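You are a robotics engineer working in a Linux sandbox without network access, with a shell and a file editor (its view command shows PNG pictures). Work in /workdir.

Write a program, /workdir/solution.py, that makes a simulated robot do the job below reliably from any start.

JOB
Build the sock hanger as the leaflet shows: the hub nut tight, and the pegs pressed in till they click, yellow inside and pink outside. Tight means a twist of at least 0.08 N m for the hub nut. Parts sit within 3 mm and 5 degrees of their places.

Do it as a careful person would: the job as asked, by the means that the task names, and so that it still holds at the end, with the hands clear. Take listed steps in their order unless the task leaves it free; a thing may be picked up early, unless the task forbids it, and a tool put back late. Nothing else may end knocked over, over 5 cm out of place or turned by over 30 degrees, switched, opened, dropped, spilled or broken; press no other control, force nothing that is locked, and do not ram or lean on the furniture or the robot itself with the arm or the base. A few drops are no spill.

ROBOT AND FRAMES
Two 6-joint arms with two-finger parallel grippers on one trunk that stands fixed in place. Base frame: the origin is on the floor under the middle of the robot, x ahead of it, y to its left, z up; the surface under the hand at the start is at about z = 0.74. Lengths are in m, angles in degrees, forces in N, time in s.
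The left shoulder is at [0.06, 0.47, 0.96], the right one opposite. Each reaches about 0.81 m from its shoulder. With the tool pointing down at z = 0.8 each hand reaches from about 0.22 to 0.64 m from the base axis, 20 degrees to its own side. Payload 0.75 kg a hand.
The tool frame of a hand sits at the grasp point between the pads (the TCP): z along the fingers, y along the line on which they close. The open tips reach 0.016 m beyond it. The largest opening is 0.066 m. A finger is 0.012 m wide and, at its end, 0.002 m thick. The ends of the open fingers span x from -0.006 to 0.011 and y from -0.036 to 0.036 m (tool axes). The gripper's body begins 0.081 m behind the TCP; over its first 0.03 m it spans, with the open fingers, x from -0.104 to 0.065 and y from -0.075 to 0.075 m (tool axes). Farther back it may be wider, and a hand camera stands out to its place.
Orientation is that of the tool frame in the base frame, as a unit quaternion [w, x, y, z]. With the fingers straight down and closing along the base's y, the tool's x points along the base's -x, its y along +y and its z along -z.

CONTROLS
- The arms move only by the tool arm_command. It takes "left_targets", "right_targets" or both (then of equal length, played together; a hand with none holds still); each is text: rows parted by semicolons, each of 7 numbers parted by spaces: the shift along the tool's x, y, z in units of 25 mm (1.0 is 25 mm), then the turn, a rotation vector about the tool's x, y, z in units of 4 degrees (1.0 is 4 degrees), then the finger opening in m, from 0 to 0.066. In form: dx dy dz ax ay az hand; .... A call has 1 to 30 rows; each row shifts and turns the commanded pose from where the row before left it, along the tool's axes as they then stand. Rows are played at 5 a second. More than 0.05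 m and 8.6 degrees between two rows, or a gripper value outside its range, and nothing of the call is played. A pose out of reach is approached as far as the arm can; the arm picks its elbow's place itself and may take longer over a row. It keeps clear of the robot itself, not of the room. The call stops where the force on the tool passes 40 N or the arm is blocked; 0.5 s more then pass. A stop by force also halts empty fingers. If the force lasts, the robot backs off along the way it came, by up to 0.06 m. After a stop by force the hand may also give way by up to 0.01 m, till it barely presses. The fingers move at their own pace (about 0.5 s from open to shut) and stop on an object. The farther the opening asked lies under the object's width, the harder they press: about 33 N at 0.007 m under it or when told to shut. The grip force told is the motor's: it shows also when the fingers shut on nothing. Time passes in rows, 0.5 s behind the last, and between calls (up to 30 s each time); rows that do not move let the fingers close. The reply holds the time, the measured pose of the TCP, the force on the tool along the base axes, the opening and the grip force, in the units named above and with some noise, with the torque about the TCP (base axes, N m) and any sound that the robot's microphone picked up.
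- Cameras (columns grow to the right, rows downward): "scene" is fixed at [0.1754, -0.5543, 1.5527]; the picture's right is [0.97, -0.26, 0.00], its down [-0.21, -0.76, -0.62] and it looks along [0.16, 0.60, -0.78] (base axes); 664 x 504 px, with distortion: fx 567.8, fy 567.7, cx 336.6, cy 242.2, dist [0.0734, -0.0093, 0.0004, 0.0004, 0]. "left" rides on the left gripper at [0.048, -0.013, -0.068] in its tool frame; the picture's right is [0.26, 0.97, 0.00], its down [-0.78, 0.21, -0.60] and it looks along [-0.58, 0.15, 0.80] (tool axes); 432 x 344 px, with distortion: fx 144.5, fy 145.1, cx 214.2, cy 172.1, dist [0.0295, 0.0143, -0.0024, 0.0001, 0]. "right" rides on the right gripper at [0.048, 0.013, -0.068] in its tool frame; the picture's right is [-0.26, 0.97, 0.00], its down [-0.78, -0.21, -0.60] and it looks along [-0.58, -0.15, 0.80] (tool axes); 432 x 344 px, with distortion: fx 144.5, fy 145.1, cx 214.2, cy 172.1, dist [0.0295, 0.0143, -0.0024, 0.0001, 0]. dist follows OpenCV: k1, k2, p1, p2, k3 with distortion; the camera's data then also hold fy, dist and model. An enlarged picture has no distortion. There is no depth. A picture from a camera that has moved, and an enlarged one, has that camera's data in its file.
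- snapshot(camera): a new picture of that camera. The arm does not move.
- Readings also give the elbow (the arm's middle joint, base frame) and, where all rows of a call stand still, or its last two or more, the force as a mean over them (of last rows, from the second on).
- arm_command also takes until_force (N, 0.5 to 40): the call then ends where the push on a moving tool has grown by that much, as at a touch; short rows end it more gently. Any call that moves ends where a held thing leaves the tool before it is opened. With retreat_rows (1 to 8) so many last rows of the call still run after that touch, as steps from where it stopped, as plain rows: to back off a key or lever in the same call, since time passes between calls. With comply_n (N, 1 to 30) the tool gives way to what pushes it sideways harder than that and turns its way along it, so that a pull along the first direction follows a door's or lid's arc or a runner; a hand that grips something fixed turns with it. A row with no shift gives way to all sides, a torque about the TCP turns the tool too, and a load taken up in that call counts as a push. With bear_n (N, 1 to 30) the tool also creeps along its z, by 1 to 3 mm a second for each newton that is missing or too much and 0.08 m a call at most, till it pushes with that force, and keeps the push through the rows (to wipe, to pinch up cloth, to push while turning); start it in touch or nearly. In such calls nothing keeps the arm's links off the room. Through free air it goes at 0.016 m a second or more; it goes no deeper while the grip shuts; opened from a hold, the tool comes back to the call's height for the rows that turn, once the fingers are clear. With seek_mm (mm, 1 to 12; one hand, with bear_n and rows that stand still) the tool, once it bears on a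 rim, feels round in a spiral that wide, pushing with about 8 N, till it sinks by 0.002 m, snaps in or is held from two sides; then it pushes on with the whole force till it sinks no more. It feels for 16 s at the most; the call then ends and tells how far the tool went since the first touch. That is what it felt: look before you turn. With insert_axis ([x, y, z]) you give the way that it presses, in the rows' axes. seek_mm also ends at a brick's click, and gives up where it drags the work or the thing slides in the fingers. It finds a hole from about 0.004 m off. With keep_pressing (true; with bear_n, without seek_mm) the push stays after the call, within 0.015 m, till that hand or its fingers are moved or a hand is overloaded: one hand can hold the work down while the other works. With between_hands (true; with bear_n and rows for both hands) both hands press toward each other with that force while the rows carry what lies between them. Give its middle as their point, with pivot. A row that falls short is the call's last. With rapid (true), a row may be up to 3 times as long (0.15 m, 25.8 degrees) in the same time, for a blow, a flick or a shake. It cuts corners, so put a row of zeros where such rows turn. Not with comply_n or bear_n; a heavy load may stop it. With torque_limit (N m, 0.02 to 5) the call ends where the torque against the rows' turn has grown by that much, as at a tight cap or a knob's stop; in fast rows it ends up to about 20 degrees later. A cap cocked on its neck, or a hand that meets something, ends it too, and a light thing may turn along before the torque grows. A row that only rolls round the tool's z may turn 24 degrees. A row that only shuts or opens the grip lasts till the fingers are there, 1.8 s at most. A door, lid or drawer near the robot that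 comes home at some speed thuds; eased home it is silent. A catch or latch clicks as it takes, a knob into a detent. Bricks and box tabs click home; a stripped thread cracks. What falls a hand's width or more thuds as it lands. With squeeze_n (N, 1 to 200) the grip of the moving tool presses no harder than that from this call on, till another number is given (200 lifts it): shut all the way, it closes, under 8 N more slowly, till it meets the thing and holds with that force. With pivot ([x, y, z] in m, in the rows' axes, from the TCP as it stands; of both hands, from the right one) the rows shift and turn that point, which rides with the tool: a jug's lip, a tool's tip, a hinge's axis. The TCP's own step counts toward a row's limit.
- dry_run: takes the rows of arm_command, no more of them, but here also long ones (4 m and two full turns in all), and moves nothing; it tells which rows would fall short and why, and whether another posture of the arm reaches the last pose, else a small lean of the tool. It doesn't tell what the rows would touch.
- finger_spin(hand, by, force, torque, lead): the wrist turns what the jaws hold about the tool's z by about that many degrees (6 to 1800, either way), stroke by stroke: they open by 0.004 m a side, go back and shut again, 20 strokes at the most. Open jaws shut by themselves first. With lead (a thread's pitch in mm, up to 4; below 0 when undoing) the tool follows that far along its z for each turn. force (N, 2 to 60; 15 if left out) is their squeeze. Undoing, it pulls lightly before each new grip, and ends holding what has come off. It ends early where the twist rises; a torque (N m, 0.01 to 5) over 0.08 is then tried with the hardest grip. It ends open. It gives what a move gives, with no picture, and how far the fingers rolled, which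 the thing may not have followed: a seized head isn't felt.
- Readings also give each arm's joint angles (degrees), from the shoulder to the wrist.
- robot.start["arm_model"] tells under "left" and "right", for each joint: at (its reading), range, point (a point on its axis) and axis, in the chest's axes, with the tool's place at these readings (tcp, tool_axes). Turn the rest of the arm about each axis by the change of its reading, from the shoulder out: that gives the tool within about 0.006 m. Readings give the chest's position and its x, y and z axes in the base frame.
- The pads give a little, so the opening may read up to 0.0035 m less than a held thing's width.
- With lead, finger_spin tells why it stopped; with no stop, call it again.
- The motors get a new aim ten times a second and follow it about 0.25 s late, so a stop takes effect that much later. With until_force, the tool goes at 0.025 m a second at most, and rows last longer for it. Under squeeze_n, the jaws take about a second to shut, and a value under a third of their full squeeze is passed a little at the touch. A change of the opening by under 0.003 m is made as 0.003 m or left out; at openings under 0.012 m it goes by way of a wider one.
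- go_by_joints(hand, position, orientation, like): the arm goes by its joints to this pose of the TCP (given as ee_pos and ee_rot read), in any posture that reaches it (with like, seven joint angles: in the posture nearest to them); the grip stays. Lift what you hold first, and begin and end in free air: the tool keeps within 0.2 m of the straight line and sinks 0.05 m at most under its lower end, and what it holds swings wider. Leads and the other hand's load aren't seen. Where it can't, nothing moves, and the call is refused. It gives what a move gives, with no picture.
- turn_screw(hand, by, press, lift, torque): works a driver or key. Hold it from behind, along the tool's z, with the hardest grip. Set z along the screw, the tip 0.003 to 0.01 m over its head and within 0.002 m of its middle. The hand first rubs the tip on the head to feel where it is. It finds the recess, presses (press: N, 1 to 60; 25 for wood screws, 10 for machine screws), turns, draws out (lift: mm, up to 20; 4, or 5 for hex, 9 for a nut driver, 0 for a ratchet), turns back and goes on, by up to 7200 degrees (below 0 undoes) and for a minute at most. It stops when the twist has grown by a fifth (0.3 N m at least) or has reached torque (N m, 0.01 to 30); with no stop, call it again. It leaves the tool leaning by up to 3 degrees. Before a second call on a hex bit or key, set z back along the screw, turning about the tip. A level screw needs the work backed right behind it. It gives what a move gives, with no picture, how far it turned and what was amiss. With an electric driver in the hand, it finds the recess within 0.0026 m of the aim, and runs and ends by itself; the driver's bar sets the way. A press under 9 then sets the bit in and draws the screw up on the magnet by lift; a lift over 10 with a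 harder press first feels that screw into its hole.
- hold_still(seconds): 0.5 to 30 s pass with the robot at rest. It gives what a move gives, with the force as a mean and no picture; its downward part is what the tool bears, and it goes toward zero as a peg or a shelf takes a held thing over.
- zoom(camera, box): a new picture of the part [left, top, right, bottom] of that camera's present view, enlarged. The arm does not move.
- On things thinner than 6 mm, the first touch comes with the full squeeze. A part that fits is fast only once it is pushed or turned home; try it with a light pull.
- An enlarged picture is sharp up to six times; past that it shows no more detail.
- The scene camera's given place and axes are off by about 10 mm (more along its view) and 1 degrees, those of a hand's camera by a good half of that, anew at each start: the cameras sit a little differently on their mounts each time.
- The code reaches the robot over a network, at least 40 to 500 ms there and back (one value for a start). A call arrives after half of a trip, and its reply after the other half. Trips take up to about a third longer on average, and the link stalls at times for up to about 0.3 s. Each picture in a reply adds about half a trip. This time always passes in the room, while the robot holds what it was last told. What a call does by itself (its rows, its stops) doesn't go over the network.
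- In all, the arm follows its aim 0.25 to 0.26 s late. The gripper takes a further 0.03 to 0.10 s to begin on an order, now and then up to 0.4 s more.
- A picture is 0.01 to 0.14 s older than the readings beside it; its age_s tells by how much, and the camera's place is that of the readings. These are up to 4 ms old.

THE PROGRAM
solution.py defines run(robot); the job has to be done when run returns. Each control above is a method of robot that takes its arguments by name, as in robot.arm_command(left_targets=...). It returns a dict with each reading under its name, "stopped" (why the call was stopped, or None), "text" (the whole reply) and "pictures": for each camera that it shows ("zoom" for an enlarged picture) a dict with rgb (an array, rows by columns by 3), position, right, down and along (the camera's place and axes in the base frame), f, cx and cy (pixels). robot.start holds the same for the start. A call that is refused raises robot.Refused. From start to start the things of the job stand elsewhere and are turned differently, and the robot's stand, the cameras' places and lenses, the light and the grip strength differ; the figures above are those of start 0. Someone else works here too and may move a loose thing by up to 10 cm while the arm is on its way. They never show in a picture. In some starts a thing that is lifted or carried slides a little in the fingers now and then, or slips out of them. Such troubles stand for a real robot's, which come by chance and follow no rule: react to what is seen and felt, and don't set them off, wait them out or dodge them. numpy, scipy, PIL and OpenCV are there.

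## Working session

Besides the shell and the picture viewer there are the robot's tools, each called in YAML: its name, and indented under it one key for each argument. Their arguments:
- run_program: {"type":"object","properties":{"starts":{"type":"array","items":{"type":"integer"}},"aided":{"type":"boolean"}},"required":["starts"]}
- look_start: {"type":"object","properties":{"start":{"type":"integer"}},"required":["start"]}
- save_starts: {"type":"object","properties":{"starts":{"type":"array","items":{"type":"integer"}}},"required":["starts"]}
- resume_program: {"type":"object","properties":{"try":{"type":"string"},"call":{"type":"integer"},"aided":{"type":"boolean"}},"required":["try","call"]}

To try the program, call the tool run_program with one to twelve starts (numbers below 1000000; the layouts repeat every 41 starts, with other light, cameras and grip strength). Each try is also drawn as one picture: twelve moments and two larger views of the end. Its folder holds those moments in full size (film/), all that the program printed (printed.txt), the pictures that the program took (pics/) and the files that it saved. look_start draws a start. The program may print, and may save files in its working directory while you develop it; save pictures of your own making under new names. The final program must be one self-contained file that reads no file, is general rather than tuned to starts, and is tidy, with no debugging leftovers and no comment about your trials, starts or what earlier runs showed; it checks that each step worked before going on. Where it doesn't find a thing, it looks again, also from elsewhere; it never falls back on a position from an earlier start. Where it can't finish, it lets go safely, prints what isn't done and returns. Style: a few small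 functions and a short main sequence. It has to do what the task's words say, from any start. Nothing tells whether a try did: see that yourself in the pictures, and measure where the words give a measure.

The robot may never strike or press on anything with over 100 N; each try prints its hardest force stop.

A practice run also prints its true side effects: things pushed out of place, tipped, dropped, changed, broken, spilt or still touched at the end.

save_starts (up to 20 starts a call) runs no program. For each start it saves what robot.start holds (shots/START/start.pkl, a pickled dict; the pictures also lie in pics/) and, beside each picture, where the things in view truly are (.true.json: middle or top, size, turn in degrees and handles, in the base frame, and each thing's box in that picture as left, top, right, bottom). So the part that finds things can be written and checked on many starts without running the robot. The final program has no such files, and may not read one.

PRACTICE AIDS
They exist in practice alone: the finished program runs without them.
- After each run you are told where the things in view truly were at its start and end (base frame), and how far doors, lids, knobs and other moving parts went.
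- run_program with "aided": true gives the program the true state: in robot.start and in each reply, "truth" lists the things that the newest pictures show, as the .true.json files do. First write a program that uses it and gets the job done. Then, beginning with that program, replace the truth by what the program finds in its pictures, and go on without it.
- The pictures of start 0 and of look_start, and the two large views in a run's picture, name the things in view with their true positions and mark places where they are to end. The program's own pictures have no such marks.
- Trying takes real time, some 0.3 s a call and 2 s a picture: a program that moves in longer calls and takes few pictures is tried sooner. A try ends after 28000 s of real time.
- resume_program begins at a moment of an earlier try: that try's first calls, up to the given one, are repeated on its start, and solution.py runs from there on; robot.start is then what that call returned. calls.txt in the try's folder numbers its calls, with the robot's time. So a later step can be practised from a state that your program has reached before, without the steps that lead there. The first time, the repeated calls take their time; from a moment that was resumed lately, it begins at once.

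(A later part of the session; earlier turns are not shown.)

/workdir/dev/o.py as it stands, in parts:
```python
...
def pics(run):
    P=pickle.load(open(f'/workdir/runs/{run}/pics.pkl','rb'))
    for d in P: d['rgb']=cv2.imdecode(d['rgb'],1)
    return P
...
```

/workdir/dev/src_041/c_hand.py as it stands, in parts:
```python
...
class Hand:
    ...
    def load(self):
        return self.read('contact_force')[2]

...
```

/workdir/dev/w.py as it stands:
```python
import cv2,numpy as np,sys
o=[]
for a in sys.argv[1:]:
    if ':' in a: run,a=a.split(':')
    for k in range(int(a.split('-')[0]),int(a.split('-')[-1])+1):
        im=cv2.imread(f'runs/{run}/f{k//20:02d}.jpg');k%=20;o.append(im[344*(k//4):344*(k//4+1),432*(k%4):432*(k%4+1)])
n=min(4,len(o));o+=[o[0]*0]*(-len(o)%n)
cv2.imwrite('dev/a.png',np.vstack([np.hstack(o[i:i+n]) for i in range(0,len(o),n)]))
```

View /workdir/dev/a.png

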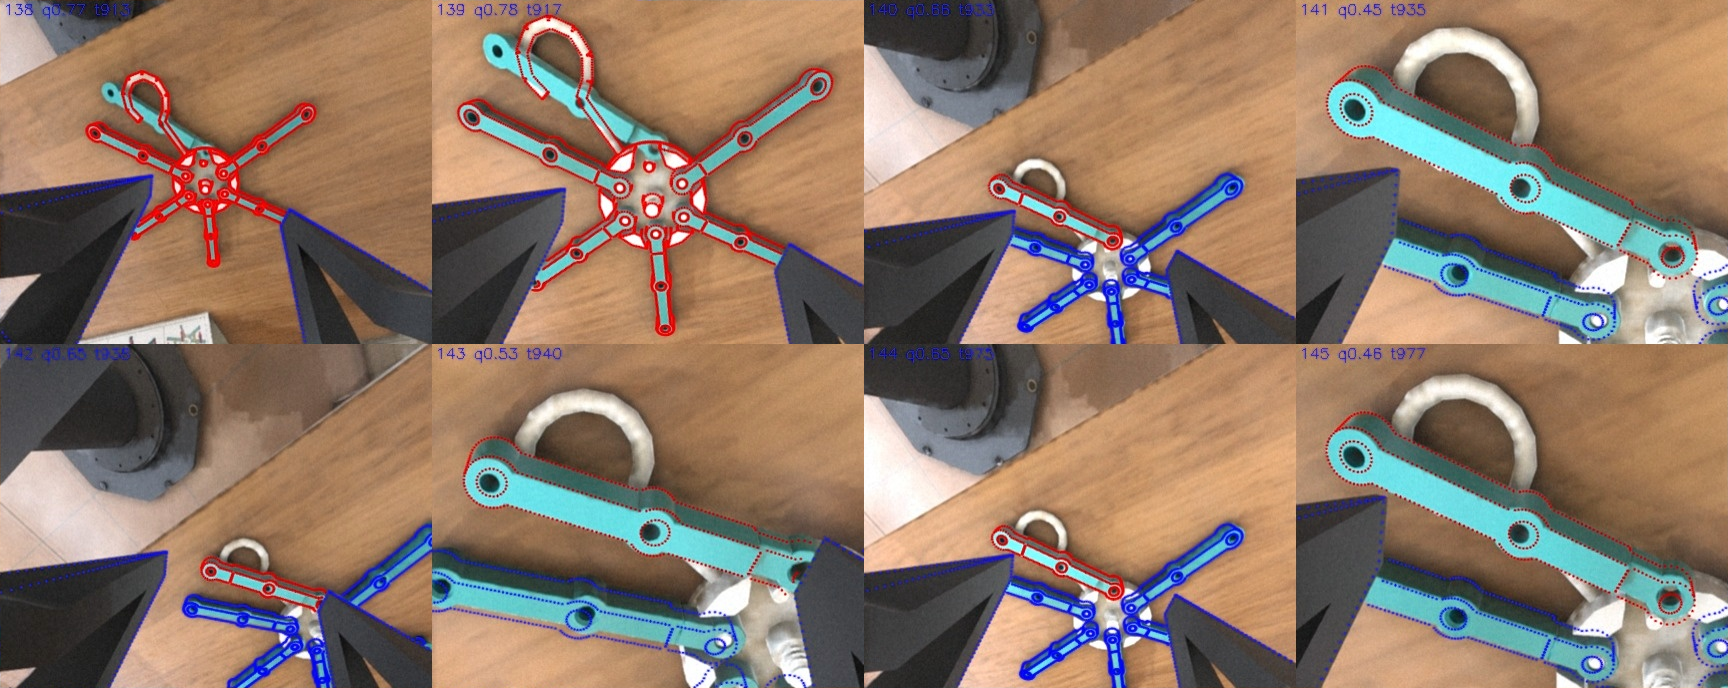

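```bash
cd /workdir; n=$(grep -n "== set_peg" runs/041_start27/log.txt | head -1 | cut -d: -f1); tail -n +$n runs/041_start27/log.txt | head -90 | cut -c1-240
```

```text
== set_peg call 621 t1062
   plan None calls 0 cpu 0.1 [ 435.  -116.9] (20, 20)
   plan None calls 0 cpu 0.1 [ 435.  -116.9] (999, 0)
  hover f167 t1081 left hub q0.77 lean 0 stretch 404 off [-0.7  0.6  2.6]
  take f167 t1089 left hub [461.6 480.5 756.4] q0.77 gap 29.4 lean 0 [-0.8  0.2 -2.2]
  put f167 t1102 [330.  120.  754.9] -92 height 14
 inspect hub f170 t1111 [330. 120.] True q0.88 left [331.6 112.1 739. ] -50 [13.6 10.2 11.5  1.4  6.1  2.2]
   plan right calls 8 cpu 0.1 [ 435.  -116.9] (20, 20)
 inspect hub f173 t1129 [331.6 112.1] True q0.86 right [332.1 113.3 742.1] -50 [13.1  9.7 10.7  1.2  5.8  1.6]
  hover f175 t1146 right peg board q0.89 lean 0 stretch 547 off [-0.1  0.8 -0.7]
  take f175 t1157 right peg board [ 484.7 -125.7  758.8] q0.89 gap 10.9 lean 0 [-0.4  0.3  1.2]
  compare f178 t1170 [-10.2   5.8  66.2] q0.86 0.86 F1 [ 0.3 -0.5 -0.6]
  compare f180 t1176 [-1.4 -5.1 26.5] q0.88 0.90 F2 [ 0.2 -0.1 -0.4]
  compare f182 t1182 [-0.5 -0.1  8. ] q0.87 0.88 F4 [-0.8  1.5  1.6]
  compare f184 t1186 [ 0.2 -0.3  4.9] q0.88 0.90 F9 [-0.8  1.5  1.6]
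   >> 1189.5 ['heard: snap']
 inspect hub f187 t1212 [330.3 112.7] True q0.87 right [327.2 110.4 742.3] -48 [11.1  8.2  6.9 -5.1  0.2 -0.3]
  leave f187 t1212 q0.87 part 0.94 yellow True [ 0.  -0.  -0.   0.1  0.1 -0.6]
== set_peg call 708 t1212
  hover f189 t1231 right peg board q0.92 lean 7 stretch 534 off [ 1.   0.6 -0.9]
  take f189 t1240 right peg board [ 437.8 -116.3  759.2] q0.92 gap 10.9 lean 7 [1.3 0.6 1. ]
  compare f192 t1248 [-2.   6.5 67.8] q0.94 0.83 F1 [1.1 0.1 0.2]
  compare f194 t1254 [-1.4 -1.6 25.4] q0.92 0.84 F2 [1.1 0.2 0.2]
  compare f196 t1259 [-0.3 -0.2  8.1] q0.94 0.78 F2 [0.4 0.7 2.6]
  compare f198 t1263 [-0.1 -0.1  6.6] q0.91 0.79 F6 [0.4 0.8 2.6]
   >> 1270.0 ['heard: snap']
 inspect hub f201 t1292 [331.  112.2] True q0.83 right [328.5 107.9 743. ] -49 [13.8  8.1  9.6 -4.9  1.1  0.4]
a part did not stay in its seat; trying again
== set_peg call 755 t1292
 inspect hub f204 t1307 [328.5 107.9] True q0.85 left [328.5 109.2 737.9] -48 [14.   8.2  9.9 -4.3  1.1  1. ]
 inspect peg board f206 t1319 [ 491.  -102.3] True q0.83 right [ 489.8 -102.3  741.6] -9 
 inspect hub f209 t1331 [328.5 109.2] True q0.85 right [328.2 108.5 742.8] -49 [13.8  8.1  9.7 -4.7  1.1  0.6]
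  hover f211 t1349 right peg board q0.88 lean 7 stretch 534 off [1.3 1.  0.5]
  take f211 t1358 right peg board [442.3 -72.5 757.8] q0.88 gap 10.9 lean 7 [ 0.9 -0.9  2.1]
  compare f214 t1372 [ 0.1  9.1 74. ] q0.93 0.77 F5 [0.2 2.1 0.6]
  compare f216 t1380 [-0.6  3.3 20.7] q0.89 0.72 F2 [0.4 1.2 0. ]
  compare f218 t1385 [-1.5  2.8  8.5] q0.91 0.61 F2 [0.1 2.4 0.6]
  compare f221 t1398 [-0.4 15.6 55.2] q0.93 0.74 F-3 [0.4 1.2 0.1]
  compare f223 t1404 [-9.7 10.6 38.3] q0.90 0.76 F1 [0.4 1.3 0.2]
the hanger is not where it was; trying again
== set_peg call 824 t1419
 inspect hub f228 t1431 [326.8 109.1] True q0.86 right [318.3 105.  742.6] -64 [ 13.8 -12.2  15.   10.7  13.9  14.1]
  compare f231 t1443 [-4.9 -5.3 64.7] q0.92 0.79 F2 [ 0.5 -1.1 -0.1]
  compare f234 t1449 [-18.5   0.5  59.5] q0.47 0.82 F24 [ 2.9 -0.6 -4. ]
   >> 1452.4 ['stopped in row 9 (right hand): the force on the tool passed its limit at 40 N (the readings are from after the stop); the commanded pose is now the measured one']
  compare f237 t1454 [-22.   -0.3  57.5] q0.29 0.80 F1 [ 2.9 -0.6 -4. ]
  compare f241 t1464 [-6.5 -2.5 62.8] q0.36 0.79 F-1 [ 2.9 -0.6 -4. ]
the hanger is not where it was; trying again
== set_peg call 859 t1479
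 inspect hub f247 t1492 [320.8 104. ] True q0.85 right [316.2  94.3 742.6] -62 [ 14.1 -13.6  15.    0.6   6.8   5.9]
  compare f251 t1503 [-8.1 -2.9 69.8] q0.40 0.80 F1 [ 2.9 -0.6 -4. ]
the hanger is not where it was; trying again
== set_peg call 881 t1518
 inspect hub f257 t1530 [317.8  93.3] True q0.87 right [311.   80.7 742.7] -60 [ 14.1 -13.9  15.  -11.8  -0.1  -4.7]
  compare f261 t1542 [-7.4 -3.  69.8] q0.33 0.79 F2 [ 2.9 -0.6 -4. ]
  compare f264 t1548 [-10.5  -4.1  25.1] q0.41 0.52 F3 [ 2.9 -0.6 -4. ]
the hanger is not where it was; trying again
== set_peg call 905 t1561
 inspect hub f270 t1573 [310.9  72.9] True q0.84 right [304.2  55.7 742.1] -62 [ 13.8  -6.7  12.4 -14.4  -1.  -14.6]
  compare f274 t1584 [-5.2 -4.4 58.3] q0.21 0.80 F2 [11.  -3.3  0.3]
  compare f277 t1589 [-7.8  0.5 10.8] q0.49 0.81 F2 [  8.1 -15.7  -0.5]
the hanger is not where it was; trying again
== set_peg call 929 t1604
 inspect hub f283 t1616 [307.   52.7] True q0.85 right [299.9  41.9 742.4] -56 [ 14.1 -13.3  10.3 -14.7 -12.2 -14.8]
  compare f287 t1627 [-4.6 -3.  59.6] q0.26 0.78 F2 [ 15.6 -19.9   0.9]
  compare f290 t1633 [-2.  -1.1 21.5] q0.31 0.80 F2 [ 15.6 -19.9   0.9]
  compare f293 t1638 [ 6.8 -0.6  0.9] q0.58 0.80 F3 [ 22.7 -25.3   0.5]
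  compare f297 t1652 [ 0.4  1.9 55.9] q0.34 0.79 F-4 [ 22.7 -25.3   0.5]
  compare f300 t1657 [-7.9  0.7 37. ] q0.33 0.77 F2 [ 22.7 -25.3   0.5]
  compare f303 t1663 [5.2 0.3 2.9] q0.60 0.80 F2 [ 28.8 -28.3  -0.3]
  compare f307 t1678 [-1.1  2.  55.5] q0.36 0.72 F-3 [ 28.8 -28.3  -0.3]
  compare f310 t1684 [-8.8  0.5 37.2] q0.33 0.76 F1 [ 28.8 -28.3  -0.3]
  compare f313 t1690 [-13.1   1.   13.3] q0.55 0.79 F3 [ 16.  -21.5   1. ]
  compare f317 t1703 [ 0.7  0.1 56.2] q0.28 0.81 F-2 [ 16.  -21.5   1. ]
  compare f320 t1708 [-3.4 -0.8 33.3] q0.35 0.81 F2 [ 16.  -21.5   1. ]
  compare f323 t1713 [-2.  -0.2  6.6] q0.43 0.81 F2 [ 16.  -21.5   1. ]
the hanger is not where it was; trying again
== set_peg call 1019 t1745
 inspect hub f329 t1756 [302.4  39.8] True q0.78 right [291.8  28.7 742.4] -51 [ 14.  -13.5 -12.  -14.8 -14.5 -14.7]
  compare f333 t1767 [-5.9 -0.7 59.8] q0.32 0.76 F1 [ 37.2 -23.7   0.7]
  compare f336 t1773 [ 6.1 -1.5  0.4] q0.69 0.73 F1 [ 44.4 -45.5   0.6]
  compare f339 t1779 [ 2.1 -1.2  4.1] q0.61 0.73 F2 [ 45.3 -46.8   1.3]
   MOVING 339 [-2.5 -2.5 10.7]
Not finished: the hanger is not where it was.
  put f342 t1838 [442.3 -72.5 757.8] 171 height 100
cpu 185 frames 342 pictures 240
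```

```bash
cd /workdir; for s in 26 30 33; do echo "--- $s"; grep -B4 -A2 "trying again\|stopped" runs/041_start$s/log.txt | cut -c1-200; done
```

```text
--- 26
 inspect hub f76 t427 [424.  468.2] True q0.86 left [423.2 470.2 740.8] 74 [-5.4 -3.1  0.2]
  leave f76 t427 q0.86 part 0.90 teal False [ 0.  -0.   0.   0.   0.   0.2]
== seat_arm call 315 t427
 inspect arm f78 t444 [522.2 379.8] True q0.95 left [544.8 396.9 740.4] -143 
the arm is not where it was; trying again
== seat_arm call 337 t455
 inspect hub f83 t465 [423.2 470.2] True q0.86 left [423.3 469.9 740.8] 74 [-5.4 -3.1  0.2]
--
 inspect nut f137 t727 [579.7 -67.3] True q0.70 right [578.4 -67.7 739.8] -4 
   plan None calls 0 cpu 0.0 [578.4 -67.7] (25, 999)
   plan None calls 0 cpu 0.1 [578.4 -67.7] (35, 60)
  hover f139 t739 right nut q0.52 lean 32 stretch 567 off [-0.6  1.4  0.8]
the fingers missed the nut; trying again
== start_nut call 560 t746
 inspect hub f142 t758 [423.6 470. ] True q0.83 left [423.9 470.1 740.8] 76 [-7.1 -4.9 -2.3 -1.2 -0.4  0.1]
 inspect nut f144 t767 [584.  -70.5] True q0.67 right [591.3 -75.1 739.5] -1 
   plan None calls 0 cpu 0.0 [591.3 -75.1] (25, 999)
   plan None calls 0 cpu 0.1 [591.3 -75.1] (35, 60)
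  hover f146 t780 right nut q0.53 lean 32 stretch 574 off [ 1.   1.2 -1. ]
the fingers missed the nut; trying again
== start_nut call 590 t788
 inspect hub f149 t799 [423.9 470.1] True q0.84 left [423.9 469.9 740.8] 75 [-7.1 -4.9 -2.3 -1.2 -0.4  0. ]
--
   plan None calls 0 cpu 0.0 [620.  -83.7] (25, 999)
   plan None calls 0 cpu 0.1 [620.  -83.7] (35, 60)
   plan right calls 8 cpu 0.1 [620.  -83.7] (35, 60)
  hover f153 t822 right nut q0.48 lean 46 stretch 560 off [ 2.2 -0.1  0.5]
the fingers missed the nut; trying again
== start_nut call 624 t830
 inspect hub f156 t842 [423.9 469.9] True q0.84 left [424.  470.2 741. ] 75 [-7.1 -4.8 -2.2 -1.1 -0.3  0.1]
--
 inspect nut f170 t938 [568.6 -94.8] True q0.76 right [573.4 -92.9 740.3] -2 
   plan None calls 0 cpu 0.0 [573.4 -92.9] (25, 999)
   plan None calls 0 cpu 0.1 [573.4 -92.9] (35, 60)
  hover f172 t955 right nut q0.71 lean 24 stretch 569 off [-0.1  0.5  1.6]
the fingers missed the nut; trying again
== start_nut call 739 t963
 inspect hub f175 t975 [424.  470.2] True q0.84 left [423.7 470.1 741. ] 76 [-7.1 -4.9 -2.3 -1.2 -0.4  0.1]
--
   plan None calls 0 cpu 0.0 [579.2 -79. ] (25, 999)
   plan None calls 0 cpu 0.1 [579.2 -79. ] (35, 60)
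   plan right calls 6 cpu 0.1 [579.2 -79. ] (35, 60)
  hover f179 t997 right nut q0.54 lean 32 stretch 563 off [ 1.4 -1.  -0.8]
the fingers missed the nut; trying again
== start_nut call 770 t1004
 inspect hub f182 t1017 [423.7 470.1] True q0.84 left [423.7 470.2 740.6] 75 [-7.1 -4.9 -2.2 -1.1 -0.3  0.1]
--
  compare f278 t1613 [ 7.7  1.7 64.1] q0.72 0.80 F1 [-0.8  0.1 -0.4]
  compare f280 t1618 [-1.4  2.9 20.6] q0.82 0.76 F2 [-1.2  0.6 -0.3]
  compare f282 t1622 [-0.9  0.1  9. ] q0.89 0.81 F4 [-1.7  1.   0.8]
  compare f284 t1625 [-0.8 -0.2  8. ] q0.91 0.81 F7 [-1.7  1.   0.9]
the hanger is not where it was; trying again
== set_peg call 1159 t1637
 inspect hub f288 t1646 [454.5 469.1] True q0.87 left [453.4 443.7 740.9] 2 [  3.5 -15.   14.1   6.5   5.6   2.9]
--- 30
  hover f37 t314 left arm q0.89 lean 0 stretch 389 off [-0.6  0.9  1.1]
  drag f37 t325 arm [276.3 357.4 740.8]
 inspect arm f39 t331 [276.3 357.4] True q0.84 left [279.4 397.6 740.4] -79 
   plan None calls 0 cpu 0.0 [268.4 451.5] (25, 999)
   >> 347.0 ['stopped in row 11 (left hand): the force on the tool passed its limit at 51 N (the readings are from after the stop); the commanded pose is now the measured one']
  hover f41 t347 left arm q0.89 lean 0 stretch 373 off [ 0.7 -0.3 12. ]
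the fingers missed the arm; trying again
== seat_arm call 240 t358
 inspect hub f44 t366 [347.6  81.5] True q0.83 left [348.   81.7 743.5] 9 [-1.]
 inspect arm f46 t384 [269.8 414. ] True q0.88 left [281.6 398.2 740.1] -79 
   plan None calls 0 cpu 0.0 [271.5 452.2] (25, 999)
   >> 399.6 ['stopped in row 11 (left hand): the force on the tool passed its limit at 55 N (the readings are from after the stop); the commanded pose is now the measured one']
  hover f48 t400 left arm q0.82 lean 0 stretch 373 off [-1.  -0.4 11.3]
the fingers missed the arm; trying again
== seat_arm call 277 t411
 inspect hub f51 t418 [348.   81.7] True q0.83 left [347.6  81.6 743.3] 9 [-1.]
 inspect arm f53 t437 [278.  398.7] True q0.82 left [286.1 398.5 739.8] -79 
   >> 452.3 ['stopped in row 10 (left hand): the force on the tool passed its limit at 51 N (the readings are from after the stop); the commanded pose is now the measured one']
  hover f55 t452 left arm q0.84 lean 0 stretch 386 off [ 0.4 -1.3 11. ]
  take f55 t459 left arm [275.5 452.3 739.7] q0.84 gap 10.9 lean 0 [  1.   -0.8 -11.9]
--
  hover f187 t1199 left hub q0.81 lean 0 stretch 512 off [ 0.6  0.2 -0.3]
  screw f187 t1206 True 300 roll -149 z 767.3 6.0
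 inspect hub f190 t1226 [362.9  52.8] True q0.87 left [366.3  50.  742.8] -13 [13.5 14.1  4.7 14.5 13.7 14. ]
  hover f192 t1244 left hub q0.78 lean 0 stretch 517 off [0.7 0.2 0.8]
   >> 1250.8 ['stopped in row 16 (left hand): the torque grew by the amount asked; the commanded pose is now the measured one']
  screw f192 t1251 False 300 roll -91 z 767.2 -12.0
 inspect hub f195 t1267 [365.9  47.9] True q0.89 left [368.9  42.7 742. ] -32 [4.6 4.9 5.6 5.3 5.9 5.7]
--
== set_peg call 1382 t2318
  hover f376 t2335 right peg board q0.83 lean 0 stretch 345 off [-1.1 -0.1  1.3]
  take f376 t2343 right peg board [ 346.1 -282.4  758.6] q0.83 gap 10.9 lean 0 [-1.  -0.3 -1. ]
  compare f379 t2356 [-7.5  1.7 65.5] q0.89 0.67 F2 [-0.1 -3.3 -0.5]
the hanger is not where it was; trying again
== set_peg call 1414 t2370
 inspect hub f384 t2384 [362.3  22. ] True q0.84 right [359.5  25.5 745. ] -103 [  2.2   4.5   9.3   1.9 -15.    1.7]
--- 33
 inspect peg board f8 t66 [310. -95.] True q0.88 right [ 322.  -106.9  739.5] -25 
 inspect nut f10 t103 [450.  85.] True q0.64 left [455.6  90.4 743.5] -1 
tilts [array([ 2.7,  2.7, -0. ]), array([-0.5, -2. ,  0. ])]
== seat_arm call 65 t103
the hub is not where it was; trying again
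== seat_arm call 82 t126
 inspect hub f19 t140 [287.1 198.6] True q0.82 left [235.2 164.3 743.4] 8 
```

```bash
cd /workdir; python dev/w.py 041_start27:196-203 041_start27:212-215
```

```text
(no output)
```

View /workdir/dev/a.png

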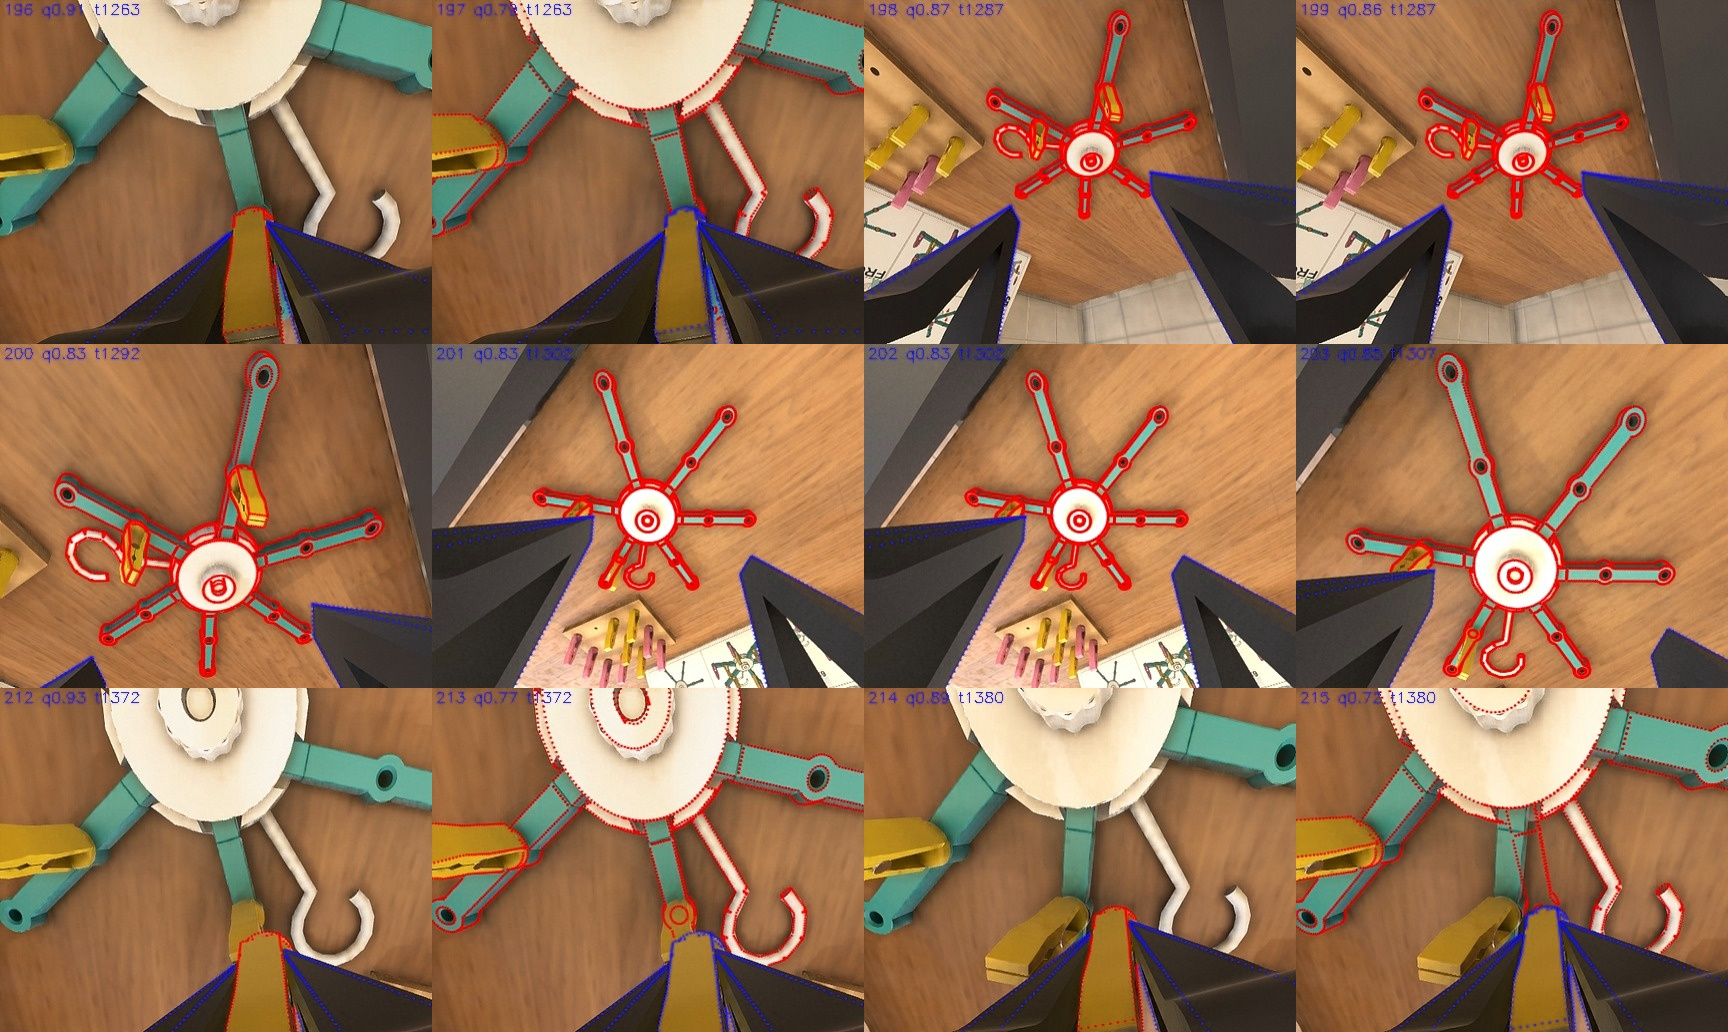

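```bash
cd /workdir; grep -A14 "compare f284" runs/041_start26/log.txt | cut -c1-200; for s in 6 18; do echo "--- $s"; grep -B5 -A6 "trying again\|stopped in row . " runs/041_start$s/log.txt | cut -c1-200; done
```

```text
  compare f284 t1625 [-0.8 -0.2  8. ] q0.91 0.81 F7 [-1.7  1.   0.9]
the hanger is not where it was; trying again
== set_peg call 1159 t1637
 inspect hub f288 t1646 [454.5 469.1] True q0.87 left [453.4 443.7 740.9] 2 [  3.5 -15.   14.1   6.5   5.6   2.9]
  compare f291 t1654 [-2.1  3.7 58.1] q0.83 0.76 F2 [-0.5 -1.3 -0.1]
  compare f293 t1658 [-0.9 -1.1 23.4] q0.86 0.79 F2 [-1.3  0.2  0.3]
  compare f295 t1663 [-0.2  1.8  9.6] q0.90 0.85 F8 [-1.6  1.   0.9]
  compare f297 t1666 [-0.2  1.7  9.6] q0.91 0.83 F12 [-1.6  1.   0.8]
  compare f300 t1676 [-1.5 -2.7 54.2] q0.84 0.76 F-4 [-0.7 -0.9 -0.1]
  compare f302 t1681 [ 3.9  7.3 34.6] q0.82 0.81 F2 [-0.8 -0.4 -0.1]
  compare f304 t1685 [-0.5 -0.   8.4] q0.86 0.82 F6 [-1.7  1.1  0.8]
  compare f306 t1690 [-0.7  0.4  5.7] q0.92 0.80 F12 [-1.7  1.   1. ]
   >> 1694.6 ['heard: snap']
 inspect hub f309 t1714 [455.5 441.7] True q0.84 left [451.6 443.6 739.5] 1 [ 5.4 10.7 14.   9.4  6.4  3.1]
  leave f309 t1714 q0.84 part 0.77 yellow True [ 0.  -0.  -0.   0.1  0.1  0.1]
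--- 6
  compare f37 t293 [-0.2 -0.5  0.2] q0.90 0.79 F6 [0.  2.2 0.7]
 inspect hub f40 t312 [423.  154.1] True q0.83 left [420.1 152.5 742.1] -113 [-0.4]
  leave f40 t312 q0.83 part 0.92 teal False [ 0.   0.   0.   0.   0.  -0.4]
== seat_arm call 172 t312
 inspect arm f42 t333 [426.1 285. ] True q0.94 left [429.5 315.5 741.6] -99 
the arm is not where it was; trying again
== seat_arm call 191 t341
 inspect hub f46 t350 [420.1 152.5] True q0.84 left [419.9 152.3 742.4] -113 [-0.3]
 inspect arm f48 t371 [344.5 276.2] True q0.93 left [337.6 304.  741.9] -82 
  hover f50 t387 left arm q0.92 lean 0 stretch 353 off [-0.1  0.3 -0.3]
  take f50 t397 left arm [330.  359.  741.3] q0.92 gap 10.9 lean 0 [-0.4 -0.2  0.8]
  compare f53 t404 [-0.2 -1.6 62.6] q0.85 0.85 F1 [-0.1  2.   0.8]
--
 inspect hub f319 t2208 [ 358.7 -106.5] True q0.79 right [357.6 -92.7 738.6] -175 [ 7.7  5.  12.1 13.8  5.8  9.9]
  leave f319 t2208 q0.79 part 0.71 pink True [-0.   0.  -0.  -0.1 -0.   0.1]
== set_peg call 1189 t2208
  hover f321 t2228 right peg board q0.87 lean 14 stretch 527 off [-0.7  0.7  0.2]
  take f321 t2236 right peg board [ 597.9 -299.8  756.8] q0.87 gap 10.9 lean 14 [-0.9  0.6  0.1]
the hanger is not where it was; trying again
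== set_peg call 1213 t2254
 inspect hub f325 t2265 [357.6 -92.7] True q0.83 right [358.  -92.4 738.4] -174 [  7.7   4.8 -15.   13.5   5.7   9.8]
   plan None calls 0 cpu 0.0 [ 318.1 -140.1]
   plan None calls 0 cpu 0.0 [358.  -92.4] (35, 60)
 inspect hub f328 t2284 [358.  -92.4] True q0.86 left [360.7 -89.5 739.9] 179 [ 7.   4.3 11.2 12.7  5.2  9. ]
  hover f330 t2306 left hub q0.80 lean 24 stretch 557 off [-0.6 -0.5 -0.6]
  take f330 t2315 left hub [362.3 -89.6 755.6] q0.80 gap 30.4 lean 24 [0.4 0.6 0.9]
  put f330 t2328 [355.   0. 754.] 50 height 14
no hole for the pink peg is within reach; trying again
== set_peg call 1249 t2334
 inspect hub f333 t2352 [355.   0.] True q0.83 right [350.  -11.5 738.6] -94 [ 6.8  9.2 12.5 -8.1  4.7 10.1]
  compare f337 t2365 [-10.9  10.6  55.5] q0.73 0.86 F2 [-0.9 -1.1 -0.1]
  compare f339 t2370 [-0.2  1.6 23.6] q0.85 0.77 F1 [-1.7  0.2  0.8]
  compare f342 t2376 [-1.   0.4  8. ] q0.80 0.87 F6 [-2.   0.2  0.8]
  compare f345 t2381 [-1.   0.4  5.6] q0.80 0.78 F10 [-2.   0.2  0.8]
--- 18
  compare f36 t196 [ 0.1 -0.3  0.4] q0.76 0.77 F4 [-0.5  3.4  1. ]
 inspect hub f39 t209 [522.6 332.7] True q0.84 left [522.5 332.2 741.6] -71 [0.]
  leave f39 t209 q0.84 part 0.88 teal False [0. 0. 0. 0. 0. 0.]
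== seat_arm call 163 t209
 inspect arm f41 t225 [543.3 445.7] True q0.76 left [548.9 445.9 740.2] -7 
the arm is not where it was; trying again
== seat_arm call 183 t229
 inspect hub f45 t235 [522.5 332.2] True q0.83 left [522.7 332.6 741.2] -70 [0.]
 inspect arm f47 t250 [393.4 378.3] True q0.94 left [382.5 367.1 740.3] -139 
  hover f49 t264 left arm q0.86 lean 0 stretch 363 off [-0.6 -0.7 -0.3]
  take f49 t270 left arm [423.2 404.9 740.1] q0.86 gap 10.9 lean 0 [-1.1  0.1  0.8]
  compare f53 t275 [-2.   4.4 60.8] q0.67 0.78 F0 [-1.2  0.6 -0.2]
--
  hover f253 t1259 left hub q0.82 lean 0 stretch 547 off [-0.   0.6  0.8]
  take f253 t1265 left hub [369.2  17.1 755.7] q0.82 gap 30.3 lean 0 [ 0.2 -0.  -0.1]
  put f253 t1277 [370.   25.  755.1] 112 height 14
 inspect hub f256 t1284 [370.  25.] True q0.80 left [374.8  19.  739.4] 112 [14.2 12.6 14.2 -2.   1.3 13.8]
 inspect hub f259 t1298 [374.8  19. ] True q0.87 right [382.1  15.3 739.6] 110 [14.4 12.9 14.5 -1.8  2.6 14. ]
the peg board is not where it was; trying again
== set_peg call 913 t1302
 inspect hub f263 t1315 [382.1  15.3] True q0.81 left [375.1  19.3 739.5] 112 [14.2 12.6 14.2 -2.1  1.2 13.8]
 inspect peg board f265 t1325 [ 441.8 -247.5] True q0.91 right [ 435.9 -263.8  740.4] 33 
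 inspect hub f268 t1335 [375.1  19.3] True q0.87 right [382.3  15.1 739.3] 110 [14.4 13.  14.5 -1.9  2.5 14. ]
  hover f270 t1349 right peg board q0.83 lean 0 stretch 490 off [-0.4  0.3 -0.4]
  take f270 t1358 right peg board [ 463.5 -215.3  757.1] q0.83 gap 10.9 lean 0 [-0.4  0.6  0.8]
--
  leave f350 t1736 q0.83 part 0.91 yellow True [ 0.   0.  -0.  -0.  -0.  -0.5]
== set_peg call 1199 t1736
  hover f352 t1752 right peg board q0.87 lean 0 stretch 495 off [-4.5 -0.1  4.3]
  take f352 t1760 right peg board [ 440.1 -177.   758. ] q0.87 gap 10.9 lean 0 [-4.5  0.1 -3.8]
  compare f356 t1768 [ 6.7 -7.3 74.1] q0.73 0.77 F4 [-4.6 -3.5 -0.1]
the hanger is not where it was; trying again
== set_peg call 1231 t1779
 inspect hub f361 t1789 [376.8  20.7] True q0.82 right [378.7  18.1 739.2] -21 [-3.  15.  -3.5 -4.7  1.2 -5.4]
  compare f364 t1798 [-2.7 -7.4 65.3] q0.81 0.93 F2 [-4.5 -4.  -0.2]
  compare f366 t1803 [ 3.7 -0.9 23.1] q0.84 0.87 F2 [-4.5 -4.2  0.4]
  compare f368 t1807 [-0.5  0.3  8.2] q0.90 0.86 F5 [-4.6 -4.1  0.3]
  compare f370 t1810 [-0.5  0.3  5.4] q0.90 0.90 F10 [-4.6 -4.1  0.4]
--
 inspect hub f479 t2342 [370.  25.] True q0.83 left [372.   20.5 739.8] -30 [ 7.5  6.5 13.3 13.2 13.3 13.1]
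 inspect hub f482 t2358 [372.   20.5] True q0.85 right [379.2  17.  739.6] -32 [ 7.3  7.5 13.  13.4 13.2 12.7]
  hover f484 t2372 right peg board q0.74 lean 0 stretch 509 off [-1.4  0.7  1.3]
  take f484 t2380 right peg board [ 522.5 -287.5  758.3] q0.74 gap 10.9 lean 0 [-1.1  1.  -0.3]
  compare f488 t2388 [ 7.6  0.2 73.1] q0.64 0.67 F6 [-0.9 -0.7 -0.6]
the hanger is not where it was; trying again
== set_peg call 1628 t2398
 inspect hub f494 t2410 [380.5  20.5] True q0.83 right [379.5  17.3 739.2] -29 [ 3.4 15.   9.5  9.6  9.4  8.7]
  compare f498 t2419 [-5.3 -2.2 66.7] q0.68 0.69 F1 [-0.6 -1.3 -0.1]
the hanger is not where it was; trying again
== set_peg call 1648 t2430
 inspect hub f504 t2442 [379.1  20.2] True q0.83 right [380.2  17.5 739.7] -20 [10.  15.  -2.  -2.8 -2.5 -2.8]
   plan None calls 0 cpu 0.0 [329.7 -53.8]
 inspect hub f507 t2458 [380.2  17.5] True q0.85 left [373.5  21.2 739.4] -18 [-9.1 14.4 -2.2 -3.5 -2.7 -2.8]
  hover f509 t2474 left hub q0.74 lean 0 stretch 546 off [-1.7  0.9  1.1]
  take f509 t2480 left hub [374.   22.3 755.4] q0.74 gap 30.3 lean 0 [-2.1  1.3 -0.8]
  put f509 t2490 [370.   25.  755.3] -58 height 14
no hole for the pink peg is within reach; trying again
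== set_peg call 1687 t2495
 inspect hub f512 t2511 [370.  25.] True q0.87 right [380.1  18.5 739.8] -72 [-3.3 13.4 -9.1 -5.1 -5.9  2. ]
  compare f516 t2522 [-2.6  0.1 56.7] q0.73 0.81 F2 [-0.7 -1.1 -0.4]
  compare f518 t2526 [-2.4  0.4 20.8] q0.89 0.83 F3 [-0.5 -1.8 -0. ]
  compare f521 t2530 [-1.1  0.  10.1] q0.84 0.87 F5 [-1.7  0.8  1.6]
  compare f523 t2535 [-0.4  0.1  5.2] q0.89 0.85 F13 [-1.  -0.9  0.6]
```

```bash
cd /workdir; python dev/w.py 041_start26:282-289 041_start26:137-138 041_start26:144-145
```

```text
(no output)
```

View /workdir/dev/a.png

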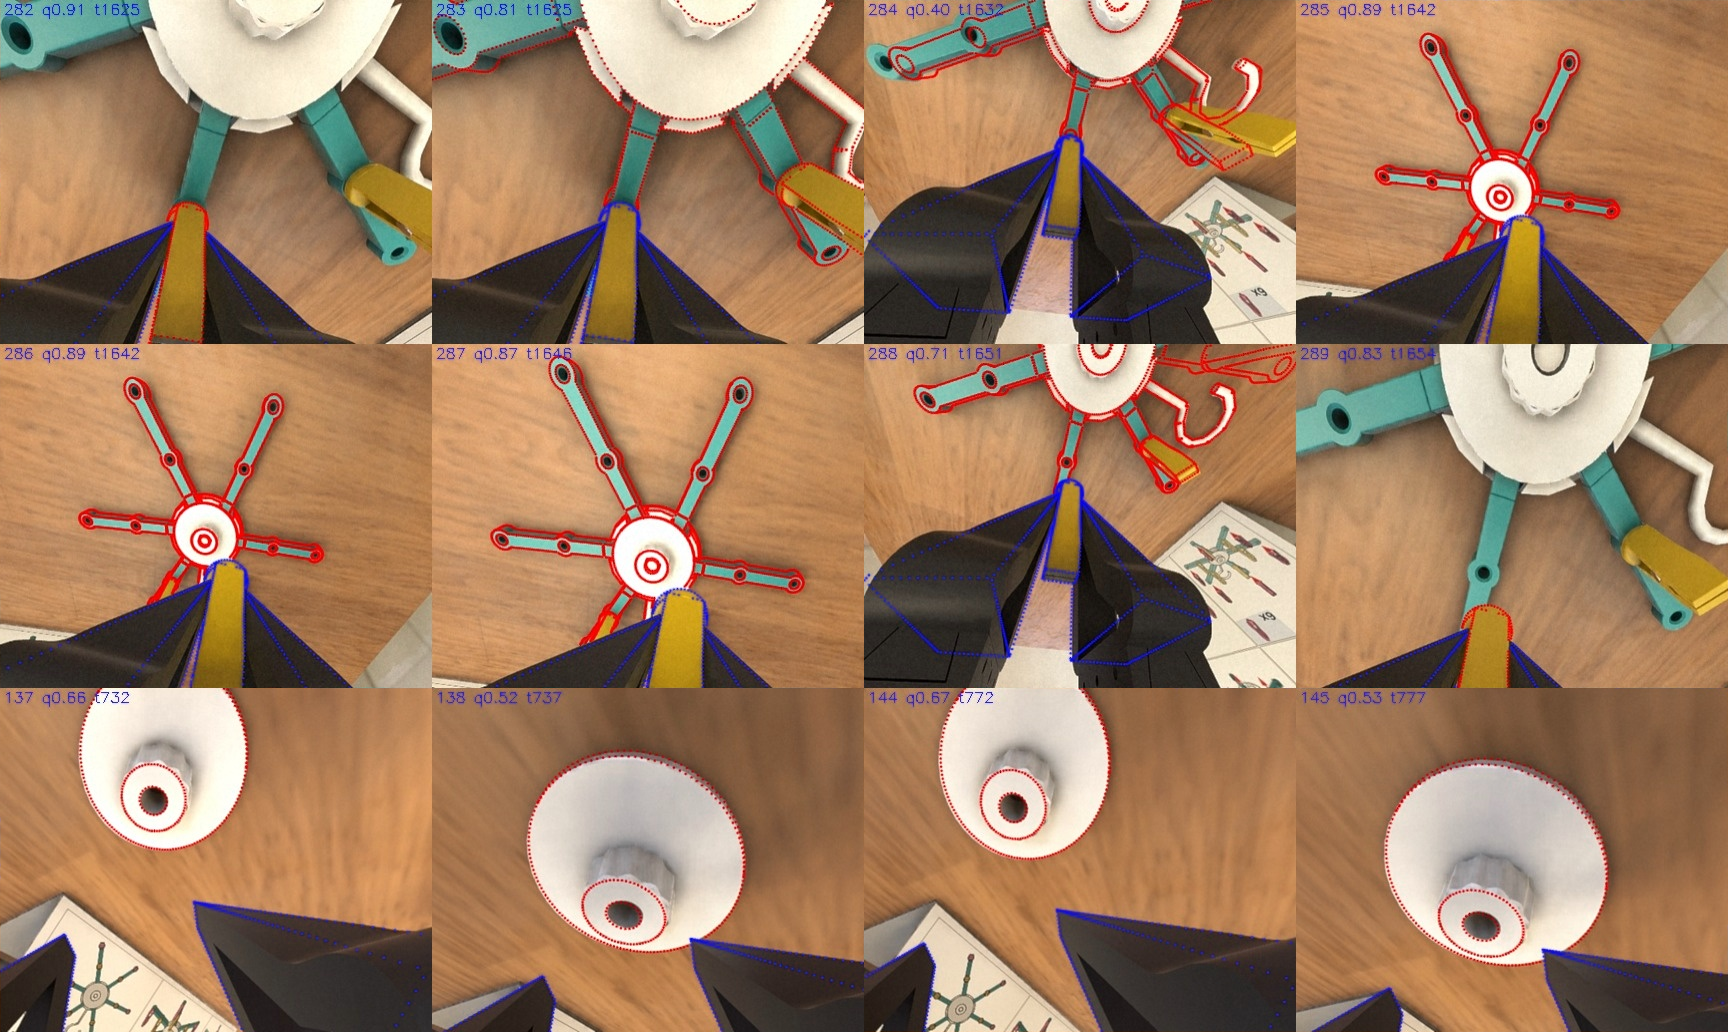

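```bash
cd /workdir; grep -h "hover.* nut \|take.* nut \|missed the nut\|drag.*nut" runs/041*/log.txt runs/035*/log.txt | grep -v "lean 0" | cut -c1-160; sed -n '/f153 t822/,/== tighten/p' runs/041_start26/log.txt | grep -v "inspect hub\|plan None" | cut -c1-150; cat dev/o.py; python - <<'E'
import pickle,numpy as np
np.set_printoptions(precision=2,suppress=True)
P=pickle.load(open('/workdir/runs/041_start26/pics.pkl','rb'))
for p in P:
    if p['frame'] in (138,145,152,171,178,185,186,187,188): print(p['frame'],p['side'],p['at'][:3,3],'x',p['at'][:3,0],'y',p['at'][:3,1],'z',p['at'][:3,2],p['gap'],[t[1] for t in p['truth'] if 'nut' in t[0]])
E
```

```text
  hover f142 t624 right nut q0.58 lean 46 stretch 582 off [ 2.5 -0.7 -0. ]
  take f142 t630 right nut [616.2 -27.3 736.2] q0.58 gap 30.6 lean 46 [0.4 1.1 1.6]
  hover f133 t781 right nut q0.81 lean 16 stretch 506 off [-0.6  0.2  0.8]
  take f133 t789 right nut [ 568.  -258.   738.9] q0.81 gap 29.7 lean 16 [-0.4  0.   0.2]
  hover f139 t739 right nut q0.52 lean 32 stretch 567 off [-0.6  1.4  0.8]
the fingers missed the nut; trying again
  hover f146 t780 right nut q0.53 lean 32 stretch 574 off [ 1.   1.2 -1. ]
the fingers missed the nut; trying again
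  hover f153 t822 right nut q0.48 lean 46 stretch 560 off [ 2.2 -0.1  0.5]
the fingers missed the nut; trying again
  hover f160 t865 right nut q0.50 lean 46 stretch 566 off [-3.9 -0.9  2.5]
  drag f160 t878 nut [568.2 -91.6 730.8]
  hover f168 t920 right nut q0.58 lean 40 stretch 576 off [-2.5 -1.4  3.3]
  drag f168 t933 nut [568.6 -94.8 731.7]
  hover f172 t955 right nut q0.71 lean 24 stretch 569 off [-0.1  0.5  1.6]
the fingers missed the nut; trying again
  hover f179 t997 right nut q0.54 lean 32 stretch 563 off [ 1.4 -1.  -0.8]
the fingers missed the nut; trying again
  hover f186 t1041 right nut q0.56 lean 40 stretch 566 off [1.3 0.1 0.3]
  take f186 t1049 right nut [611.4 -81.3 732.9] q0.56 gap 31.2 lean 40 [0.8 0.6 0.9]
  hover f122 t760 right nut q0.76 lean 8 stretch 546 off [ 1.3  1.  -1.7]
  take f122 t766 right nut [398.6 -13.6 737.7] q0.76 gap 30.2 lean 8 [-1.2  0.7  2.2]
  hover f170 t792 right nut q0.55 lean 40 stretch 591 off [-0.3  0.4  1.3]
the fingers missed the nut; trying again
  hover f150 t862 right nut q0.61 lean 24 stretch 556 off [ 1.2 -0.2 -0.6]
  take f150 t869 right nut [507.4 -14.7 746.7] q0.61 gap 29.5 lean 24 [0.6 0.5 1. ]
  hover f130 t747 right nut q0.81 lean 8 stretch 533 off [0.3 0.1 0.2]
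  take f130 t755 right nut [ 567.4 -256.9  739.6] q0.81 gap 29.4 lean 8 [ 0.7  0.4 -0.2]
  hover f118 t625 right nut q0.58 lean 32 stretch 569 off [1.2 0.8 0.1]
  take f118 t631 right nut [583.6 -70.7 735.8] q0.58 gap 31.2 lean 32 [1.2 1.  1.2]
  hover f140 t788 right nut q0.82 lean 8 stretch 545 off [-1.4  0.1  0.4]
  take f140 t797 right nut [398.5 -13.9 737.3] q0.82 gap 29.4 lean 8 [-0.5  0.3  1. ]
  hover f153 t822 right nut q0.48 lean 46 stretch 560 off [ 2.2 -0.1  0.5]
the fingers missed the nut; trying again
== start_nut call 624 t830
 inspect nut f158 t851 [625.7 -87.1] True q0.63 right [620.9 -58.4 737.8] -2 
  hover f160 t865 right nut q0.50 lean 46 stretch 566 off [-3.9 -0.9  2.5]
  drag f160 t878 nut [568.2 -91.6 730.8]
 inspect nut f164 t894 [568.2 -91.6] True q0.55 left [623.1 -54.9 734.8] -5 
 inspect nut f166 t908 [623.1 -54.9] True q0.58 right [622.8 -58.6 738. ] -6 
  hover f168 t920 right nut q0.58 lean 40 stretch 576 off [-2.5 -1.4  3.3]
  drag f168 t933 nut [568.6 -94.8 731.7]
 inspect nut f170 t938 [568.6 -94.8] True q0.76 right [573.4 -92.9 740.3] -2 
  hover f172 t955 right nut q0.71 lean 24 stretch 569 off [-0.1  0.5  1.6]
the fingers missed the nut; trying again
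== start_nut call 739 t963
 inspect nut f177 t984 [578.3 -95.9] True q0.75 right [579.2 -79.  740.4] -3 
   plan right calls 6 cpu 0.1 [579.2 -79. ] (35, 60)
  hover f179 t997 right nut q0.54 lean 32 stretch 563 off [ 1.4 -1.  -0.8]
the fingers missed the nut; trying again
== start_nut call 770 t1004
 inspect nut f184 t1026 [586.1 -81.9] True q0.67 right [605.  -77.7 739.7] 0 
   plan right calls 14 cpu 0.2 [605.  -77.7] (35, 60)
  hover f186 t1041 right nut q0.56 lean 40 stretch 566 off [1.3 0.1 0.3]
  take f186 t1049 right nut [611.4 -81.3 732.9] q0.56 gap 31.2 lean 40 [0.8 0.6 0.9]
   >> 1056.0 ["right hand out of reach, approached as far as the arm can: row 11 (row 11: the arm would meet the robot's body; short by 0.003 m and 0.
  put f186 t1062 [250.   30.  739.7] 50 height 115
 inspect nut f188 t1073 [250.  30.] True q0.78 left [255.6  39.3 739.8] 52 
  hover f190 t1086 left nut q0.89 lean 0 stretch 490 off [-1.3  0.7  1.6]
  take f190 t1093 left nut [258.   37.2 738.9] q0.89 gap 30.0 lean 0 [ 0.6  1.5 -1.3]
  compare f194 t1102 [-7.7 -3.2 62. ] q0.58 0.85 F2 [-0.6 -2.5  1.3]
  compare f197 t1106 [ 1.   0.3 25.2] q0.58 0.84 F2 [-0.3 -2.6  0.9]
  compare f200 t1111 [-0.2 -1.1  9.1] q0.45 0.74 F5 [ 0.1 -3.  -0.1]
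  screw f200 t1114 True 150 roll -150 z 776.1 10.0
  leave f203 t1132 q0.84 part 0.81 white False [ 0.   0.  10.2 -0.  -0.   0. ]
== tighten_nut call 864 t1132
import glob,json,pickle,time,sys
for f in sorted(glob.glob('/workdir/src/[a-y]_*.py')): exec(open(f).read())
from PIL import Image
np.set_printoptions(precision=1, suppress=True, linewidth=220)
def loadpic(f):
    d=json.load(open(f.replace('.png','.json')));d['rgb']=np.array(Image.open(f).convert('RGB'))
    eye=frame(np.c_[d['right'],d['down'],d['along']],1000*np.array(d['position']));return d,eye
def pics(run):
    P=pickle.load(open(f'/workdir/runs/{run}/pics.pkl','rb'))
    for d in P: d['rgb']=cv2.imdecode(d['rgb'],1)
    return P
class Fake:
    def __init__(s,d): s.d=d;s.held=None;s.wood=d['wood']
    def at(s): return s.d['at']
    def width(s): return s.d['gap']
    def straighten(s,T): print('  lean',lean_of(T));return level(T)
    blockers=Hand.blockers
def picture(d):
    p=Picture(d,d['eye'],d['wood']);p.rgb=d['rgb'];return p
run=None
exec(open('/workdir/src/z_debug.py').read().split('_pinit')[0])
def show(n=4):
    o=[cv2.imdecode(a,1) for a in FILM];n=min(n,len(o));o+=[o[0]*0]*(-len(o)%n);cv2.imwrite('/workdir/dev/a.png',np.vstack([np.hstack(o[i:i+n]) for i in range(0,len(o),n)])[:,:,::-1])
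_fit=fit
def fit(picture, parts, guesses, blockers=(), *a, **kw):
    T, q = _fit(picture, parts, guesses, blockers, *a, **kw)
    draw(picture, [(p.shape, T @ p.in_model(), (255, 0, 0)) for p in parts] + [(m, P, (0, 0, 255)) for m, P in blockers], 'q%.2f' % q)
    return T, q
138 right [584.36 -65.16 774.1 ] x [-0.13 -0.9  -0.41] y [ 0.9  -0.28  0.32] z [-0.41 -0.33  0.85] 49.0 []
145 right [597.45 -74.03 774.72] x [-0.07 -0.92 -0.4 ] y [ 0.91 -0.22  0.36] z [-0.41 -0.34  0.85] 48.7 []
152 right [632.88 -86.32 773.15] x [-0.79  0.11 -0.6 ] y [ 0.18 -0.9  -0.39] z [-0.59 -0.42  0.69] 48.7 []
171 right [581.75 -88.64 778.96] x [-0.89  0.4  -0.22] y [-0.31 -0.88 -0.35] z [-0.34 -0.24  0.91] 48.7 []
178 right [589.17 -78.28 773.48] x [-0.11 -0.91 -0.41] y [ 0.9  -0.26  0.34] z [-0.42 -0.33  0.85] 49.0 []
185 right [614.71 -81.22 765.79] x [-0.76 -0.2  -0.61] y [ 0.38 -0.91 -0.18] z [-0.52 -0.37  0.77] 48.7 []
186 left [278.96  87.47 887.28] x [-0.38  0.91  0.15] y [-0.86 -0.41  0.3 ] z [ 0.34 -0.02  0.94] 66.0 []
187 left [279.06  87.27 887.38] x [-0.38  0.91  0.15] y [-0.86 -0.41  0.3 ] z [ 0.34 -0.02  0.94] 66.0 []
188 left [256.29  38.89 808.35] x [-0.88  0.48 -0.02] y [-0.48 -0.88  0.01] z [-0.01  0.02  1.  ] 49.0 []
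```

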